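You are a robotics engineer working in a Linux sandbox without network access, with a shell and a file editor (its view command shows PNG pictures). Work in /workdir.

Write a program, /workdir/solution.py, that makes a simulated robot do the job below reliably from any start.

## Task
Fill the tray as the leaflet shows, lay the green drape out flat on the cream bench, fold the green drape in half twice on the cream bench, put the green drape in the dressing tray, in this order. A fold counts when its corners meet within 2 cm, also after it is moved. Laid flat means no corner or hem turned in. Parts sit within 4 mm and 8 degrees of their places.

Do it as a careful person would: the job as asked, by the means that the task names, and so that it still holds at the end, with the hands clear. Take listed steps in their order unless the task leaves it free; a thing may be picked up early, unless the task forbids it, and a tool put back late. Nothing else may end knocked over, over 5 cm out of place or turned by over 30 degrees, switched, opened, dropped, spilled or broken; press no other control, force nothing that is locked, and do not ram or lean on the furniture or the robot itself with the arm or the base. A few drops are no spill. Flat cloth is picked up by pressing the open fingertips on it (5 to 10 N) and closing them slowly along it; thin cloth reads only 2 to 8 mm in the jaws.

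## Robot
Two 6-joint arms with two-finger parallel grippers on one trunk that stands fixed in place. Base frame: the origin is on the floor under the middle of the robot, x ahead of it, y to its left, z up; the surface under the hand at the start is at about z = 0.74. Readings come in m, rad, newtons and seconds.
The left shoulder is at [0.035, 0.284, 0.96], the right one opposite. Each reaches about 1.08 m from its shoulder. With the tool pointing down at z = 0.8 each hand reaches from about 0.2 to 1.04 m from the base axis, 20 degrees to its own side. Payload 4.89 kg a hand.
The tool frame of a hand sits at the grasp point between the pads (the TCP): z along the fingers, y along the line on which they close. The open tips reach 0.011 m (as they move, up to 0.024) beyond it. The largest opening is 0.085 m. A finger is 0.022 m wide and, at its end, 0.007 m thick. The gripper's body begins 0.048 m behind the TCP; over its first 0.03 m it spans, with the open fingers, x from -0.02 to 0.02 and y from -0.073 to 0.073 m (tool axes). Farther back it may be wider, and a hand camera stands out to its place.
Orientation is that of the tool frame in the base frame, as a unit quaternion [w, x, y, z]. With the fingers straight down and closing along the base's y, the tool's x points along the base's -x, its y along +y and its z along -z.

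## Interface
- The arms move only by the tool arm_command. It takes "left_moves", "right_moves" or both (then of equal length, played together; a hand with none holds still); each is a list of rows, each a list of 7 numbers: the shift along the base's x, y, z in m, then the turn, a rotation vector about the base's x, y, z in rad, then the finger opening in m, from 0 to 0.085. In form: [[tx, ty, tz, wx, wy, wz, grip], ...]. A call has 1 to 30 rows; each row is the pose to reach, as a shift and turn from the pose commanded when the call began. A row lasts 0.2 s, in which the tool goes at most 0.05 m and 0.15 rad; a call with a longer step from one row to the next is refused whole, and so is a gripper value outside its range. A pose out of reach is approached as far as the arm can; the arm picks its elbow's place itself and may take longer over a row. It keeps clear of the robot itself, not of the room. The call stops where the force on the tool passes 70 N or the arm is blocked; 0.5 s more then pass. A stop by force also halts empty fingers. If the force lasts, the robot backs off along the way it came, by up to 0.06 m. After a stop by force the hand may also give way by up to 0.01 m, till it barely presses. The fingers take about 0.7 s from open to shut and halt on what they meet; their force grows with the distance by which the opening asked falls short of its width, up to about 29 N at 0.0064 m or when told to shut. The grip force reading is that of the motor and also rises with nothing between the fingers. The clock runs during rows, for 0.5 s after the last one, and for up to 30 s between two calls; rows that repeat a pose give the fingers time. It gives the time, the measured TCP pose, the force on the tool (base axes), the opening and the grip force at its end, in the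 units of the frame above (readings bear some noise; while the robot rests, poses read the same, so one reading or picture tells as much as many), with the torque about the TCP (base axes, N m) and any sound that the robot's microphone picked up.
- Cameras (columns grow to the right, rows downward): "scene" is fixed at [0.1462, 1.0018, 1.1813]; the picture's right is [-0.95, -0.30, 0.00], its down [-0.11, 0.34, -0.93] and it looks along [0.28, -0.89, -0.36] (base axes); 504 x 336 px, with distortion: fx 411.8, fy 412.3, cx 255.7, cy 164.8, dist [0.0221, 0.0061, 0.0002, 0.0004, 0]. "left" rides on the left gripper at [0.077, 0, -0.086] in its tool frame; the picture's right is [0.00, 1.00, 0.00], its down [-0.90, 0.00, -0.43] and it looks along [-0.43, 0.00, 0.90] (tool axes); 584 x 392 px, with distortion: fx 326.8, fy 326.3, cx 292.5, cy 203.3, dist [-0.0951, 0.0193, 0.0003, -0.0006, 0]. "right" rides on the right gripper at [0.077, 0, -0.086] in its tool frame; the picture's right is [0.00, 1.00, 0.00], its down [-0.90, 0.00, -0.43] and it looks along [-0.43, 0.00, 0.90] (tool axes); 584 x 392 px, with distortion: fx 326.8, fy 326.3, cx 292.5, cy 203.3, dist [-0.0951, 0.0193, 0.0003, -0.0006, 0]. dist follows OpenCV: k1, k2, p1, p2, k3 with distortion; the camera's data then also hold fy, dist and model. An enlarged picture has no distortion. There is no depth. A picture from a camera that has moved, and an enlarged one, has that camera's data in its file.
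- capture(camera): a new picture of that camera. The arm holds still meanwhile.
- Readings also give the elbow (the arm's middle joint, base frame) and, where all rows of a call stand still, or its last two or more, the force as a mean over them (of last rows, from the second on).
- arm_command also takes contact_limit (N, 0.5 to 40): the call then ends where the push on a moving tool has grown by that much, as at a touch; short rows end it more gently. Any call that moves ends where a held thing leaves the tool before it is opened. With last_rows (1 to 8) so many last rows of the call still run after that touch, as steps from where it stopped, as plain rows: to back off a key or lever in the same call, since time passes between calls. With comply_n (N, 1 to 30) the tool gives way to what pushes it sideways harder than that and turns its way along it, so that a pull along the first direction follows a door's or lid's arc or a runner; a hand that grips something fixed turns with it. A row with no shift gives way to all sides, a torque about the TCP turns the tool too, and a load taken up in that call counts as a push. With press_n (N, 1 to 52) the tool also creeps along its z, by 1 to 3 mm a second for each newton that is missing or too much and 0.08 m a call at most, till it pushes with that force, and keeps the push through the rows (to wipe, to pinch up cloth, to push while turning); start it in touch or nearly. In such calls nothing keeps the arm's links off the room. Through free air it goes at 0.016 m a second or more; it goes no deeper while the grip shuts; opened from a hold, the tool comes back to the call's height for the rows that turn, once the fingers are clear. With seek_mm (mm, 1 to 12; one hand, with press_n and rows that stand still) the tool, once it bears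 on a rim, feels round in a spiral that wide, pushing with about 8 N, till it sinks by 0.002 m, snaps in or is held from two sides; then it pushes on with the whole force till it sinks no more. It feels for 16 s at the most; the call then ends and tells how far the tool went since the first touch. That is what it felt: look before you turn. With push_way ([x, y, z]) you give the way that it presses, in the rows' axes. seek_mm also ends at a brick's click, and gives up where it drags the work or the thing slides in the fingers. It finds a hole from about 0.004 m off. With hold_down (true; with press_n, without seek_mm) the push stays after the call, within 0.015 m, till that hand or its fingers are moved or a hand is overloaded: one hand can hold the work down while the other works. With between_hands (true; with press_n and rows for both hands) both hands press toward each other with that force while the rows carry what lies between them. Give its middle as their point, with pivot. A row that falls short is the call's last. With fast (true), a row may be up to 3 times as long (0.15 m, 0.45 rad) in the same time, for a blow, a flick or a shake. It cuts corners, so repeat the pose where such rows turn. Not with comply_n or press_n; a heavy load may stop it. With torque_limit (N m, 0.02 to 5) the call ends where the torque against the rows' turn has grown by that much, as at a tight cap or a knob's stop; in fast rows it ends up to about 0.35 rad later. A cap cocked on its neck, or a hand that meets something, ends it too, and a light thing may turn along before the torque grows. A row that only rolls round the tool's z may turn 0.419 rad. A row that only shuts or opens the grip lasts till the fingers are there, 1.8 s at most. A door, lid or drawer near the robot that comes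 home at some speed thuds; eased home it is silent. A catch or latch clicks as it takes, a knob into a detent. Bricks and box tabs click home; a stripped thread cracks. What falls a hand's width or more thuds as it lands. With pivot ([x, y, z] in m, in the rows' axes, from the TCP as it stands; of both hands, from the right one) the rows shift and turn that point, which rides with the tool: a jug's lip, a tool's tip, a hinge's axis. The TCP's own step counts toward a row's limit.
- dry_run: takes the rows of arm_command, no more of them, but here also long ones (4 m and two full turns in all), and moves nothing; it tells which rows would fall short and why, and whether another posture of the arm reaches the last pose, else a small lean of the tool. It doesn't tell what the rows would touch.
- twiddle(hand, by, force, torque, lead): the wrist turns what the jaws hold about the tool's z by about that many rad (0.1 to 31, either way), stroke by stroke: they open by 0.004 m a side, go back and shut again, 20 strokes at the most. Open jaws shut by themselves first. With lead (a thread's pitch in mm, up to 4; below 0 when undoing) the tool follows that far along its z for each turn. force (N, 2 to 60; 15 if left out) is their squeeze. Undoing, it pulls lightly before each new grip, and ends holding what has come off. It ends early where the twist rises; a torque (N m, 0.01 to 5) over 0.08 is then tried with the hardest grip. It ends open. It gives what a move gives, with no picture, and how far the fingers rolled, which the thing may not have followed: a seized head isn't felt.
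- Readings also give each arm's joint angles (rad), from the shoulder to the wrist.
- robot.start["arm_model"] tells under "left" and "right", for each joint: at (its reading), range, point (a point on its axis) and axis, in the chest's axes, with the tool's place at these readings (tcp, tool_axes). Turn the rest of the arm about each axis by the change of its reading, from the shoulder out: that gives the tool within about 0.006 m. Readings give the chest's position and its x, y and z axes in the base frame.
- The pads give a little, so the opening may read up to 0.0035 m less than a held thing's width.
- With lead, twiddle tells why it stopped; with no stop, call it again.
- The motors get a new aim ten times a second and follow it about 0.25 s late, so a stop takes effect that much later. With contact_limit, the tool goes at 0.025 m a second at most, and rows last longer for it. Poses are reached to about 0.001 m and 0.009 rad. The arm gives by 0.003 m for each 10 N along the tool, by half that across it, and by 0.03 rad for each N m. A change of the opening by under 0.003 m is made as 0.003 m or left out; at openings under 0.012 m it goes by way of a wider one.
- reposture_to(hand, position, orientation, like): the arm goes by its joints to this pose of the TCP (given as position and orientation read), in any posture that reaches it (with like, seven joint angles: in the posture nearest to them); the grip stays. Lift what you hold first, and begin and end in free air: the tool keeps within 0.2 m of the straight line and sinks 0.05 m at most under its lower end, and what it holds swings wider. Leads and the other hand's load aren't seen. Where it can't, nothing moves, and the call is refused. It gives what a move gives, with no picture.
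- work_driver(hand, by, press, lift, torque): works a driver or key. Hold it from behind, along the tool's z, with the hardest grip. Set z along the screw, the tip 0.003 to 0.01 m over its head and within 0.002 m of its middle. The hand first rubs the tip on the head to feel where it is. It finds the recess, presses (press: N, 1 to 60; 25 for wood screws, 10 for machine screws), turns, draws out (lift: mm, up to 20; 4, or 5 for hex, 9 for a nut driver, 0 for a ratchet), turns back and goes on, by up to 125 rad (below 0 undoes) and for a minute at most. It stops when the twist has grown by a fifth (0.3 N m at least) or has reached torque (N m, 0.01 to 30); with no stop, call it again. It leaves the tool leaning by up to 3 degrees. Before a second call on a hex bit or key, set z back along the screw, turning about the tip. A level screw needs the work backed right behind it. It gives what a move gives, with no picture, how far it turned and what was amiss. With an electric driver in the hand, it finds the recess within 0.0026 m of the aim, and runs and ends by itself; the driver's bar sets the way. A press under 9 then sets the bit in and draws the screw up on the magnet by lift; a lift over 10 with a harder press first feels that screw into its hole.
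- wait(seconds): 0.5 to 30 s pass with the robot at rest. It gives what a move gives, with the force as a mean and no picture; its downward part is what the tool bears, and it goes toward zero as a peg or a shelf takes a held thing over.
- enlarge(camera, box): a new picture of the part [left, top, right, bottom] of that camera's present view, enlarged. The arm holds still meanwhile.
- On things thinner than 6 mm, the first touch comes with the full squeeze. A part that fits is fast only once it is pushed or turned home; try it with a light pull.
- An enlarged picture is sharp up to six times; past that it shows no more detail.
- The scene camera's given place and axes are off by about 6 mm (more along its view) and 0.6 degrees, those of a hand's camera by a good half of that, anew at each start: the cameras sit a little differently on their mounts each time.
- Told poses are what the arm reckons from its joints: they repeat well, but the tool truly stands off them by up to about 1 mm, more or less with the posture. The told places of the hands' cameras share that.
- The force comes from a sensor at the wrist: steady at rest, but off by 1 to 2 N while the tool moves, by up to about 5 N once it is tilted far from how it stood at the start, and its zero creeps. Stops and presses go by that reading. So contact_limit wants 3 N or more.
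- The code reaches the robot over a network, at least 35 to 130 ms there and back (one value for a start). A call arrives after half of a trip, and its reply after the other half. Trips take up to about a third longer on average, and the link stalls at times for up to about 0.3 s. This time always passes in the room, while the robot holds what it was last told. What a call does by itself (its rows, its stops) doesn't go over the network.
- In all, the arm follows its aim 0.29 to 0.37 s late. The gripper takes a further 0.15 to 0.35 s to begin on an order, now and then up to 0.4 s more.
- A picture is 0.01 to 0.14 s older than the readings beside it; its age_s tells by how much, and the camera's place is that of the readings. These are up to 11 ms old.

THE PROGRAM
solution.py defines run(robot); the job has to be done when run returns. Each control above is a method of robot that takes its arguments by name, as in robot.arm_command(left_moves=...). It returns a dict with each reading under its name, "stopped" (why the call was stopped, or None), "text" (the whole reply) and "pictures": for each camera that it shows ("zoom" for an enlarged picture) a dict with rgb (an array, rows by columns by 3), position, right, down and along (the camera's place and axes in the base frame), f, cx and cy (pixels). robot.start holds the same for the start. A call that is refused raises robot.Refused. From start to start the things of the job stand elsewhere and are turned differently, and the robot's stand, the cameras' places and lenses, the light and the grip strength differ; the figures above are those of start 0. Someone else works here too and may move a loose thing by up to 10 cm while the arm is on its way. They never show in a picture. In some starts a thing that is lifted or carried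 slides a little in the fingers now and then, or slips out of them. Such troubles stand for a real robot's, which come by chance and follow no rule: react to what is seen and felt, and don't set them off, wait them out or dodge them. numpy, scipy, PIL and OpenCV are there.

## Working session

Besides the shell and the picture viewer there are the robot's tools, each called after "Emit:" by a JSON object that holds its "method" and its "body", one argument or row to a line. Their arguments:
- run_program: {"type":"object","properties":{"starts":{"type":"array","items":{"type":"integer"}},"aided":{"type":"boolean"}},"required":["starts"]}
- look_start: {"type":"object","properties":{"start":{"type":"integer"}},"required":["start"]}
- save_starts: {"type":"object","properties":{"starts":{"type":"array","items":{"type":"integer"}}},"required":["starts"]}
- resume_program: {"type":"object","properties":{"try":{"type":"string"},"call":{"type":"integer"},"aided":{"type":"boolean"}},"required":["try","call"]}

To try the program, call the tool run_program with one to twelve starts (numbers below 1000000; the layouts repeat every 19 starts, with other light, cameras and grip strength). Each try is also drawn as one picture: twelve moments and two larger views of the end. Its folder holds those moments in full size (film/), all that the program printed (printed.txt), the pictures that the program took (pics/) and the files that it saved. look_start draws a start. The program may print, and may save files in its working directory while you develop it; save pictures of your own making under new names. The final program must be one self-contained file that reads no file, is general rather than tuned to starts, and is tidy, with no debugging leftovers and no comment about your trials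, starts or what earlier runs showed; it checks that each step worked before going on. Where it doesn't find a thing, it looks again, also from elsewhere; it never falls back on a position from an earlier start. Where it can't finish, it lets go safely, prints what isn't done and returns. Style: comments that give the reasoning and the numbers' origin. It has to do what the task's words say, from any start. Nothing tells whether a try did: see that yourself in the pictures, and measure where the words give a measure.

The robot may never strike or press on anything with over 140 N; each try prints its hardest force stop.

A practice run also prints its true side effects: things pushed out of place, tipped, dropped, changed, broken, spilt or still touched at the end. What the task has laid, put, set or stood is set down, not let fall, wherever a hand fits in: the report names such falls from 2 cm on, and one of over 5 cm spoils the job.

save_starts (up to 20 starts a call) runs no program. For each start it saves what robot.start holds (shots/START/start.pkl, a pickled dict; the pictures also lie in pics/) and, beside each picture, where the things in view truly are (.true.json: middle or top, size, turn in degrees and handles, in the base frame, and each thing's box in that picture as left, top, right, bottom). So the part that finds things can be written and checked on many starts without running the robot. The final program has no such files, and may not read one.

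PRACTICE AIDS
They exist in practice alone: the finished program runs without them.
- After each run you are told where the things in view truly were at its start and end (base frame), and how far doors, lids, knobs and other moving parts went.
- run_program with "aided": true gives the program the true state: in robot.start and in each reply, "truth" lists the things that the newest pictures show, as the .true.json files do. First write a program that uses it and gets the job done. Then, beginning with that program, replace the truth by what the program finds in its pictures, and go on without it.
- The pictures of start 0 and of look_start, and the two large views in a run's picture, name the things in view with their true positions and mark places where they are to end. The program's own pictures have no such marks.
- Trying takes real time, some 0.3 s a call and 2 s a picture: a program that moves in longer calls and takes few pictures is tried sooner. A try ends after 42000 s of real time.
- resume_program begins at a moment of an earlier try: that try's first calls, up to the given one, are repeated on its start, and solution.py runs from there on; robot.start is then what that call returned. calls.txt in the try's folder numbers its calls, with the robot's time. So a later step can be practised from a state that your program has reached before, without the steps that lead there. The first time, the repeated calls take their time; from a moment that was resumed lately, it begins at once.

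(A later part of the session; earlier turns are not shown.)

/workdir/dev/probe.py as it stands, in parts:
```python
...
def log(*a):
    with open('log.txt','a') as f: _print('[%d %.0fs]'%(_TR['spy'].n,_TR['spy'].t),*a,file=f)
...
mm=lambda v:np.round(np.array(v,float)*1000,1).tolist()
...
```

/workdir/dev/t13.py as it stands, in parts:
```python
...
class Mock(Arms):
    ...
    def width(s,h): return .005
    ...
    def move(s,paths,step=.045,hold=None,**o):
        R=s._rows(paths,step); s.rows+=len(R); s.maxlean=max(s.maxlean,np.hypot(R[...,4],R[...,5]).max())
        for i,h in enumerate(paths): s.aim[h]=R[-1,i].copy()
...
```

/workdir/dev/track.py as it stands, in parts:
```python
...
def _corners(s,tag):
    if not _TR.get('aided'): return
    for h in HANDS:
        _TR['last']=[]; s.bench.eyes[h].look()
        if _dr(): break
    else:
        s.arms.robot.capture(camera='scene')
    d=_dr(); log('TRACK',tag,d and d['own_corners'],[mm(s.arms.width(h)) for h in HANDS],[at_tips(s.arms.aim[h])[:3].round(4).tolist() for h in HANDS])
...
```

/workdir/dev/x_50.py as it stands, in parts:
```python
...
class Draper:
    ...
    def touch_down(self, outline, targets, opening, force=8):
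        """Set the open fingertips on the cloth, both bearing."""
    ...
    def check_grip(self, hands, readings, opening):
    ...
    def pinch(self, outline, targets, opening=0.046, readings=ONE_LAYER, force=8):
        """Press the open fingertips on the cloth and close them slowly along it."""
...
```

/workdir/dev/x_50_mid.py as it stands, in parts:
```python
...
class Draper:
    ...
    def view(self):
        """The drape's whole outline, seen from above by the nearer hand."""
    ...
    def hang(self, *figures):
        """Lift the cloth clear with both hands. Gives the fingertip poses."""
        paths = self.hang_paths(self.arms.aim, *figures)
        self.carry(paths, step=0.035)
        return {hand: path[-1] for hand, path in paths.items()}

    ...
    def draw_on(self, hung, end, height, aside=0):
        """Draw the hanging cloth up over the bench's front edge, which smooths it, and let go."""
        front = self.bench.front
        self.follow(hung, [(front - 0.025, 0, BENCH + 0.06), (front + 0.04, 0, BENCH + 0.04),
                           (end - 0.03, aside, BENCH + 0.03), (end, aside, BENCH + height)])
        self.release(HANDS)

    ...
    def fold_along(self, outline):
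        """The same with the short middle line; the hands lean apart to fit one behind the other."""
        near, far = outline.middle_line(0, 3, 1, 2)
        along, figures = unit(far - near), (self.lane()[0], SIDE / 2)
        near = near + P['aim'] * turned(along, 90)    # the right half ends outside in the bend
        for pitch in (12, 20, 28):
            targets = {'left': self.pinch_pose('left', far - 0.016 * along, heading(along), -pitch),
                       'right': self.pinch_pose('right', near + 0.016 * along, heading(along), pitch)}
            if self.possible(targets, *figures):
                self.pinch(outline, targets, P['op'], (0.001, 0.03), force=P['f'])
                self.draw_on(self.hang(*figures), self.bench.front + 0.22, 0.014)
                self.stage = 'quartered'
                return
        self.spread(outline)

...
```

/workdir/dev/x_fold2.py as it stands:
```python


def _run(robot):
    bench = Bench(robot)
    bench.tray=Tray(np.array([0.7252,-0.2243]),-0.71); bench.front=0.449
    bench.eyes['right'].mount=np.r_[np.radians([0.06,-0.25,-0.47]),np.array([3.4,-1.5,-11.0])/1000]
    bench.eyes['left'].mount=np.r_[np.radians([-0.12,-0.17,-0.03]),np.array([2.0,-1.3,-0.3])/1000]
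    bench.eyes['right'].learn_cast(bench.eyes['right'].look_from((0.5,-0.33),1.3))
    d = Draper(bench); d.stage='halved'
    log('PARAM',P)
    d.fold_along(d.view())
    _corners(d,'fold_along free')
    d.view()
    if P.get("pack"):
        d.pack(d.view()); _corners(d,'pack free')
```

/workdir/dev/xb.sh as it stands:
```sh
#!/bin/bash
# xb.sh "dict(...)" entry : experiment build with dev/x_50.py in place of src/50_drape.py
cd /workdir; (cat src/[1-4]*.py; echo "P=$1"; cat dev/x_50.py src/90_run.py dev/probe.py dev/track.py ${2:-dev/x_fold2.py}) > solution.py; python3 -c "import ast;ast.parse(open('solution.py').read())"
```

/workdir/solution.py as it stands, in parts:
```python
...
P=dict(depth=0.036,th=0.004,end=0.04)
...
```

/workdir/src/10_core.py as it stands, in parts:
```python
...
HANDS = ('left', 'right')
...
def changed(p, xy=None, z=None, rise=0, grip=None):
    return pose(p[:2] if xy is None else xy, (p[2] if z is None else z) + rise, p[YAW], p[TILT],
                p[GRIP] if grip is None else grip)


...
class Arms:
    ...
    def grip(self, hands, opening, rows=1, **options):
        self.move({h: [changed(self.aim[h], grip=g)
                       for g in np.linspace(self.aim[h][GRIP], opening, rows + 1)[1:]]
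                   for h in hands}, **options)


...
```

```bash
cd /workdir; grep -v press runs/042_start89/log.txt | cut -c1-260; python3 dev/close.py topF,top,diag 'runs/042_start89/close*.pkl'
```

```text
[2 534s] PARAM {'depth': 0.036, 'th': 0.004, 'end': 0.04}
[5 537s] VIEW 1 halved area 0.49 sides [193, 381, 191, 393] flaw 8 shear -0.7 ('open', 0.5, 'dist', [5, 5, 391, 393, 396, 398])
[21 558s] TRACK fold_along down [[0.485, 0.442, 0.741], [0.482, 0.437, 0.742], [0.486, 0.043, 0.742], [0.491, 0.046, 0.741]] [52.8, 53.6] [[0.5005, 0.0549, 0.7389], [0.6572, 0.0615, 0.7386]]
[24 567s] TRACK fold_along shut [[0.484, 0.439, 0.741], [0.481, 0.433, 0.742], [0.49, 0.076, 0.741], [0.494, 0.075, 0.74]] [4.0, 4.4] [[0.5004, 0.0778, 0.7428], [0.6556, 0.0847, 0.7435]]
[24 567s] pinch halved {'left': (4.0, 2, [5.0, 7.0]), 'right': (4.4, 182, [-5.0, 7.0])}
[26 572s] TRACK fold_along hung [[0.404, 0.095, 0.754], [0.402, 0.228, 0.805], [0.422, 0.238, 1.164], [0.454, 0.016, 0.99]] [2.4, 2.4] [[0.4231, 0.227, 1.1661], [0.4244, 0.0702, 1.1662]]
[28 578s] TRACK fold_along drawn [[0.46, 0.119, 0.741], [0.478, 0.203, 0.741], [0.833, 0.237, 0.779], [0.693, -0.023, 0.741]] [2.4, 2.4] [[0.834, 0.2261, 0.78], [0.834, 0.0707, 0.78]]
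[30 582s] TRACK fold_along laid [[0.456, 0.119, 0.741], [0.473, 0.203, 0.741], [0.488, 0.237, 0.753], [0.648, -0.017, 0.741]] [2.4, 2.4] [[0.489, 0.2261, 0.754], [0.489, 0.0707, 0.754]]
[33 586s] TRACK fold_along free [[0.455, 0.119, 0.741], [0.473, 0.203, 0.741], [0.467, 0.234, 0.741], [0.647, -0.018, 0.741]] [50.4, 50.4] [[0.489, 0.2261, 0.824], [0.489, 0.0707, 0.824]]
[37 593s] VIEW 2 quartered area 0.27 sides [193, 245, 189, 189] flaw 16 shear 24.4 ('open', 0.28, 'dist', [31, 85, 115, 235, 281, 309])
[47 603s] END t 603.1 real 382
```

```bash
cd /workdir && cp dev/x_50.py dev/x_50_s.py && cp dev/x_50_mid.py dev/x_50.py && python3 - <<'E'
p='/workdir/dev/x_50.py'; s=open(p).read()
s=s.replace("""                self.draw_on(self.hang(*figures), self.bench.front + 0.22, 0.014)
""","""                W=[]
                for dz,n in ((0.003,3),(0.003,3),(0.004,3),(0.01,4),(0.02,4)):
                    self.arms.move({h: [changed(self.arms.aim[h], rise=dz)] for h in HANDS}, step=dz/n*1.01); W.append([mm(self.arms.width(h)) for h in HANDS])
                log('PARAM lift',W)
                self.draw_on(self.hang(*figures), self.bench.front + 0.22, 0.014)
""")
open(p,'w').write(s)
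p='/workdir/dev/x_fold2.py'; s=open(p).read()
s=s.replace("    d.view()\n","")
open(p,'w').write(s)
E
dev/xb.sh "dict(aim=0.0015,op=0.062,f=10)"
```

```text
(no output)
```

Emit:
{"method": "resume_program", "body": {
  "try": "032_start89",
  "call": 282,
  "aided": true
}}

```text
start 89: the program ran to its end; ended at 582 s after 31 calls; force stops 0; side effects: none; picture: runs/043_start89/film.png
truly, at the start (base frame, m): steel gallipot middle [0.59, 0.136, 0.76], turned -71.0 degrees; steel gallipot middle [0.524, -0.213, 0.76], turned -111.0 degrees; small iodine vial middle [0.541, -0.072, 0.779], turned 180.0 degrees; small spirit vial middle [0.606, -0.468, 0.779], turned 3.0 degrees; capped suture tube middle [0.52, -0.414, 0.778], turned 144.0 degrees; green drape middle [0.741, 0.296, 0.759], its own corners [[0.703, 0.31, 0.741], [0.649, 0.202, 0.741], [0.809, 0.31, 0.741], [0.792, 0.441, 0.741]], 25% lying open; cream bench top [0.823, 0.021, 0.74], turned -90.0 degrees; dressing tray top [0.723, -0.164, 0.744], turned -90.0 degrees; dressing tray middle [0.723, -0.224, 0.751], turned -90.0 degrees
truly, at the end (base frame, m): steel gallipot middle [0.714, -0.336, 0.764], turned -74.0 degrees; steel gallipot middle [0.634, -0.336, 0.764], turned -110.0 degrees; small iodine vial middle [0.805, -0.329, 0.783], turned 180.0 degrees; small spirit vial middle [0.805, -0.389, 0.783], turned -58.0 degrees; capped suture tube middle [0.676, -0.396, 0.782], turned 144.0 degrees; green drape middle [0.596, 0.138, 0.744], its own corners [[0.488, 0.055, 0.741], [0.504, 0.047, 0.746], [0.508, 0.043, 0.741], [0.494, 0.055, 0.741]], 26% lying open; cream bench top [0.823, 0.021, 0.74], turned -90.0 degrees; dressing tray top [0.723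, -0.164, 0.744], turned -90.0 degrees; leaflet middle [0.995, -0.088, 0.873], turned -89.0 degrees; dressing tray middle [0.723, -0.224, 0.751], turned -90.0 degrees
```

```bash
cd /workdir && dev/xb.sh "dict(aim=0.0015,op=0.072,f=10)"
```

```text
(no output)
```

Emit:
{"method": "resume_program", "body": {
  "try": "032_start89",
  "call": 282,
  "aided": true
}}

```text
start 89: the program ran to its end; ended at 581 s after 31 calls; force stops 0; side effects: none; picture: runs/044_start89/film.png
truly, at the start (base frame, m): steel gallipot middle [0.59, 0.136, 0.76], turned -71.0 degrees; steel gallipot middle [0.524, -0.213, 0.76], turned -111.0 degrees; small iodine vial middle [0.541, -0.072, 0.779], turned 180.0 degrees; small spirit vial middle [0.606, -0.468, 0.779], turned 3.0 degrees; capped suture tube middle [0.52, -0.414, 0.778], turned 144.0 degrees; green drape middle [0.741, 0.296, 0.759], its own corners [[0.703, 0.31, 0.741], [0.649, 0.202, 0.741], [0.809, 0.31, 0.741], [0.792, 0.441, 0.741]], 25% lying open; cream bench top [0.823, 0.021, 0.74], turned -90.0 degrees; dressing tray top [0.723, -0.164, 0.744], turned -90.0 degrees; dressing tray middle [0.723, -0.224, 0.751], turned -90.0 degrees
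truly, at the end (base frame, m): steel gallipot middle [0.714, -0.336, 0.764], turned -74.0 degrees; steel gallipot middle [0.634, -0.336, 0.764], turned -110.0 degrees; small iodine vial middle [0.805, -0.329, 0.783], turned 180.0 degrees; small spirit vial middle [0.805, -0.389, 0.783], turned -58.0 degrees; capped suture tube middle [0.676, -0.396, 0.782], turned 144.0 degrees; green drape middle [0.605, 0.136, 0.744], its own corners [[0.505, 0.038, 0.742], [0.505, 0.043, 0.745], [0.518, 0.044, 0.741], [0.515, 0.049, 0.742]], 26% lying open; cream bench top [0.823, 0.021, 0.74], turned -90.0 degrees; dressing tray top [0.723, -0.164, 0.744], turned -90.0 degrees; leaflet middle [0.995, -0.088, 0.873], turned -89.0 degrees; dressing tray middle [0.723, -0.224, 0.751], turned -90.0 degrees
```

```bash
cd /workdir; python3 dev/tk.py '043*,044*'
```

```text
== 043_start89
  [2 534s] PARAM {'aim': 0.0015, 'op': 0.062, 'f': 10}
  aim-T 3.7 aim-B 0.2 z [2 1 1 2]
  shut [6.8,8.4] take-up [28 24 23 23]
  [22 570s] PARAM lift [[6.4, 8.0], [4.0, 7.6], [4.0, 7.2], [4.0, 3.6], [4.0, 3.6]]
  fold hung [4.0,3.2] (z,y) (-22,12) (-22,13) (-8,-3) drop 162
  fold laid [4.0,3.2] (-17,9) (-11,8) (3,-4) D 23
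  fold free [50.0,50.4] (-16,8) (-10,8) (4,-4) D 23
  [31 582s] END t 581.9 real 504
== 044_start89
  [2 534s] PARAM {'aim': 0.0015, 'op': 0.072, 'f': 10}
  aim-T 4.2 aim-B 0.2 z [2 1 1 2]
  shut [4.0,7.6] take-up [35 34 33 34]
  [22 568s] PARAM lift [[4.0, 7.2], [4.0, 4.0], [3.6, 4.0], [3.2, 4.0], [3.2, 4.0]]
  fold hung [3.2,4.0] (z,y) (-10,-3) (-7,4) (-3,0) drop 161
  fold laid [3.2,4.0] (0,-4) (10,6) (13,2) D 14
  fold free [50.4,50.0] (0,-5) (10,6) (13,1) D 14
  [31 580s] END t 580.5 real 508
```

```bash
cd /workdir
python3 - <<'E'
p='/workdir/dev/x_50.py'; s=open(p).read()
s=s.replace("((0.003,3),(0.003,3),(0.004,3),(0.01,4),(0.02,4))","((0.009,6),(0.015,4))")
open(p,'w').write(s)
E
dev/xb.sh "dict(aim=-0.003,op=0.072,f=10)"
```

```text
(no output)
```

Emit:
{"method": "resume_program", "body": {
  "try": "032_start89",
  "call": 282,
  "aided": true
}}

```text
start 89: the program ran to its end; ended at 576 s after 28 calls; force stops 0; side effects: none; picture: runs/045_start89/film.png
truly, at the start (base frame, m): steel gallipot middle [0.59, 0.136, 0.76], turned -71.0 degrees; steel gallipot middle [0.524, -0.213, 0.76], turned -111.0 degrees; small iodine vial middle [0.541, -0.072, 0.779], turned 180.0 degrees; small spirit vial middle [0.606, -0.468, 0.779], turned 3.0 degrees; capped suture tube middle [0.52, -0.414, 0.778], turned 144.0 degrees; green drape middle [0.741, 0.296, 0.759], its own corners [[0.703, 0.31, 0.741], [0.649, 0.202, 0.741], [0.809, 0.31, 0.741], [0.792, 0.441, 0.741]], 25% lying open; cream bench top [0.823, 0.021, 0.74], turned -90.0 degrees; dressing tray top [0.723, -0.164, 0.744], turned -90.0 degrees; dressing tray middle [0.723, -0.224, 0.751], turned -90.0 degrees
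truly, at the end (base frame, m): steel gallipot middle [0.714, -0.336, 0.764], turned -74.0 degrees; steel gallipot middle [0.634, -0.336, 0.764], turned -110.0 degrees; small iodine vial middle [0.805, -0.329, 0.783], turned 180.0 degrees; small spirit vial middle [0.805, -0.389, 0.783], turned -58.0 degrees; capped suture tube middle [0.676, -0.396, 0.782], turned 144.0 degrees; green drape middle [0.603, 0.138, 0.744], its own corners [[0.491, 0.058, 0.741], [0.505, 0.047, 0.746], [0.524, 0.037, 0.742], [0.505, 0.052, 0.742]], 27% lying open; cream bench top [0.823, 0.021, 0.74], turned -90.0 degrees; dressing tray top [0.723, -0.164, 0.744], turned -90.0 degrees; leaflet middle [0.995, -0.088, 0.873], turned -89.0 degrees; dressing tray middle [0.723, -0.224, 0.751], turned -90.0 degrees
```

```bash
cd /workdir && dev/xb.sh "dict(aim=0.0055,op=0.072,f=10)"
```

```text
(no output)
```

Emit:
{"method": "resume_program", "body": {
  "try": "032_start89",
  "call": 282,
  "aided": true
}}

```text
start 89: the program ran to its end; ended at 572 s after 28 calls; force stops 0; side effects: none; picture: runs/046_start89/film.png
truly, at the start (base frame, m): steel gallipot middle [0.59, 0.136, 0.76], turned -71.0 degrees; steel gallipot middle [0.524, -0.213, 0.76], turned -111.0 degrees; small iodine vial middle [0.541, -0.072, 0.779], turned 180.0 degrees; small spirit vial middle [0.606, -0.468, 0.779], turned 3.0 degrees; capped suture tube middle [0.52, -0.414, 0.778], turned 144.0 degrees; green drape middle [0.741, 0.296, 0.759], its own corners [[0.703, 0.31, 0.741], [0.649, 0.202, 0.741], [0.809, 0.31, 0.741], [0.792, 0.441, 0.741]], 25% lying open; cream bench top [0.823, 0.021, 0.74], turned -90.0 degrees; dressing tray top [0.723, -0.164, 0.744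], turned -90.0 degrees; dressing tray middle [0.723, -0.224, 0.751], turned -90.0 degrees
truly, at the end (base frame, m): steel gallipot middle [0.714, -0.336, 0.764], turned -74.0 degrees; steel gallipot middle [0.634, -0.336, 0.764], turned -110.0 degrees; small iodine vial middle [0.805, -0.329, 0.783], turned 180.0 degrees; small spirit vial middle [0.805, -0.389, 0.783], turned -58.0 degrees; capped suture tube middle [0.676, -0.396, 0.782], turned 144.0 degrees; green drape middle [0.59, 0.163, 0.746], its own corners [[0.444, 0.189, 0.74], [0.517, 0.043, 0.742], [0.503, 0.058, 0.741], [0.446, 0.176, 0.741]], 30% lying open; cream bench top [0.823, 0.021, 0.74], turned -90.0 degrees; dressing tray top [0.723, -0.164, 0.744], turned -90.0 degrees; leaflet middle [0.995, -0.088, 0.873], turned -89.0 degrees; dressing tray middle [0.723, -0.224, 0.751], turned -90.0 degrees
```

```bash
cd /workdir; python3 dev/tk.py '045*,046*'
```

```text
== 045_start89
  [2 534s] PARAM {'aim': -0.003, 'op': 0.072, 'f': 10}
  aim-T 1.9 aim-B -2.1 z [2 1 1 2]
  shut [3.6,7.2] take-up [31 31 24 29]
  [19 563s] PARAM lift [[3.6, 3.6], [3.6, 3.6]]
  fold hung [3.6,3.2] (z,y) (-19,13) (-18,16) (3,-5) drop 162
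  fold laid [3.6,3.6] (-14,11) (0,4) (19,-10) D 39
  fold free [50.0,50.4] (-14,11) (0,5) (19,-10) D 39
  [28 576s] END t 575.5 real 539
== 046_start89
  [2 534s] PARAM {'aim': 0.0055, 'op': 0.072, 'f': 10}
  aim-T 8.6 aim-B 4.6 z [2 1 1 2]
  shut [4.0,12.0] take-up [25 25 33 33]
  [19 560s] PARAM lift [[3.6, 11.2], [3.2, 11.2]]
  fold hung [3.2,10.0] (z,y) (-65,96) (-63,113) (-13,6) drop 162
  fold laid [3.2,10.0] (-73,146) (-71,133) (-14,15) D 163
  fold free [50.4,50.0] (-73,146) (-71,133) (-14,15) D 163
  [28 572s] END t 572.3 real 422
```

```bash
cd /workdir && python3 - <<'E'
p='/workdir/dev/x_50.py'; s=open(p).read()
s=s.replace("""                self.pinch(outline, targets, P['op'], (0.001, 0.03), force=P['f'])
""","""                self.touch_down(outline, targets, P['op'], P['f'])
                self.arms.grip(HANDS, P['w1'], rows=6, **self.press)
                _corners(self,'fold_along shut')
                self.arms.move({h: [changed(self.arms.aim[h], rise=0.005), changed(self.arms.aim[h], rise=0.005, grip=P['op2'])] for h in HANDS})
                self.arms.move({h: [self.arms.aim[h]] * 5 for h in HANDS}, **self.press)
                _corners(self,'fold_along shut')
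                self.arms.grip(HANDS, 0, rows=12, **self.press)
                self.arms.grip(HANDS, 0)
                self.check_grip(HANDS, (0.001, 0.03), 0.05)
""")
open(p,'w').write(s)
E
dev/xb.sh "dict(aim=-0.003,op=0.038,w1=0.016,op2=0.049,f=10)"
```

```text
(no output)
```

Emit:
{"method": "resume_program", "body": {
  "try": "032_start89",
  "call": 282,
  "aided": true
}}

```text
start 89: the program ran to its end; ended at 580 s after 35 calls; force stops 0; side effects: none; picture: runs/047_start89/film.png
truly, at the start (base frame, m): steel gallipot middle [0.59, 0.136, 0.76], turned -71.0 degrees; steel gallipot middle [0.524, -0.213, 0.76], turned -111.0 degrees; small iodine vial middle [0.541, -0.072, 0.779], turned 180.0 degrees; small spirit vial middle [0.606, -0.468, 0.779], turned 3.0 degrees; capped suture tube middle [0.52, -0.414, 0.778], turned 144.0 degrees; green drape middle [0.741, 0.296, 0.759], its own corners [[0.703, 0.31, 0.741], [0.649, 0.202, 0.741], [0.809, 0.31, 0.741], [0.792, 0.441, 0.741]], 25% lying open; cream bench top [0.823, 0.021, 0.74], turned -90.0 degrees; dressing tray top [0.723, -0.164, 0.744], turned -90.0 degrees; dressing tray middle [0.723, -0.224, 0.751], turned -90.0 degrees
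truly, at the end (base frame, m): steel gallipot middle [0.714, -0.336, 0.764], turned -74.0 degrees; steel gallipot middle [0.634, -0.336, 0.764], turned -110.0 degrees; small iodine vial middle [0.805, -0.329, 0.783], turned 180.0 degrees; small spirit vial middle [0.805, -0.389, 0.783], turned -58.0 degrees; capped suture tube middle [0.676, -0.396, 0.782], turned 144.0 degrees; green drape middle [0.6, 0.14, 0.743], its own corners [[0.501, 0.051, 0.744], [0.502, 0.049, 0.746], [0.508, 0.045, 0.741], [0.503, 0.05, 0.743]], 25% lying open; cream bench top [0.823, 0.021, 0.74], turned -90.0 degrees; dressing tray top [0.723, -0.164, 0.744], turned -90.0 degrees; leaflet middle [0.995, -0.088, 0.873], turned -89.0 degrees; dressing tray middle [0.723, -0.224, 0.751], turned -90.0 degrees
```

```bash
cd /workdir; python3 dev/tk.py '047*'; grep -A1 "pinch halved" runs/047_start89/log.txt | cut -c1-500
```

```text
== 047_start89
  [2 534s] PARAM {'aim': -0.003, 'op': 0.038, 'w1': 0.016, 'op2': 0.049, 'f': 10}
  aim-T 0.6 aim-B -3.4 z [2 1 1 2]
  shut [16.4,16.4] take-up [8 9 8 9]
  shut [50.0,50.0] take-up [ 8  8 -4 -4]
  shut [4.4,7.6] take-up [25 26 15 16]
  [26 567s] PARAM lift [[4.4, 6.4], [4.4, 4.8]]
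  fold hung [4.4,4.4] (z,y) (-9,5) (-10,0) (-5,-7) drop 173
  fold laid [4.4,4.4] (0,1) (2,0) (7,-5) D 9
  fold free [50.4,50.4] (-1,2) (1,1) (6,-4) D 9
  [35 580s] END t 579.5 real 500
[24 564s] pinch halved {'left': (4.4, 0, [-12.0, -0.0]), 'right': (7.6, 0, [13.0, 2.0])}
[24 564s]    press [[('l', 11.8, 24.8, 39.2), ('r', 10.3, 25.8, 38.8)], [('l', 9.3, 24.9, 38.8), ('r', 10.7, 26.0, 38.4)], [('l', 11.4, 24.8, 39.2), ('r', 9.5, 26.1, 38.0)], [('l', 10.8, 26.7, 16.4), ('r', 9.4, 27.8, 16.4)], [('l', 9.3, 23.9, 50.0), ('r', 10.0, 24.9, 50.0)], [('l', 8.9, 27.5, 4.4), ('r', 10.7, 28.2, 7.6)]]
```

```bash
cd /workdir; ls; wc -l src/*.py dev/x_*.py; cat dev/xb.sh dev/build.sh
```

```text
dev
out
pics
runs
shots
solution.py
src
start0
   396 src/10_core.py
    93 src/20_parts.py
   167 src/30_fill.py
   155 src/40_outline.py
   451 src/50_drape.py
    23 src/90_run.py
   463 dev/x_50.py
   451 dev/x_50_mid.py
   452 dev/x_50_s.py
    19 dev/x_dry.py
    14 dev/x_fold2.py
  2684 total
#!/bin/bash
# xb.sh "dict(...)" entry : experiment build with dev/x_50.py in place of src/50_drape.py
cd /workdir; (cat src/[1-4]*.py; echo "P=$1"; cat dev/x_50.py src/90_run.py dev/probe.py dev/track.py ${2:-dev/x_fold2.py}) > solution.py; python3 -c "import ast;ast.parse(open('solution.py').read())"
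#!/bin/bash
# build.sh [extra dev files]: solution.py = src/*.py + extras
cd /workdir; cat src/*.py "$@" > solution.py; python3 -c "import ast;ast.parse(open('solution.py').read())"
```

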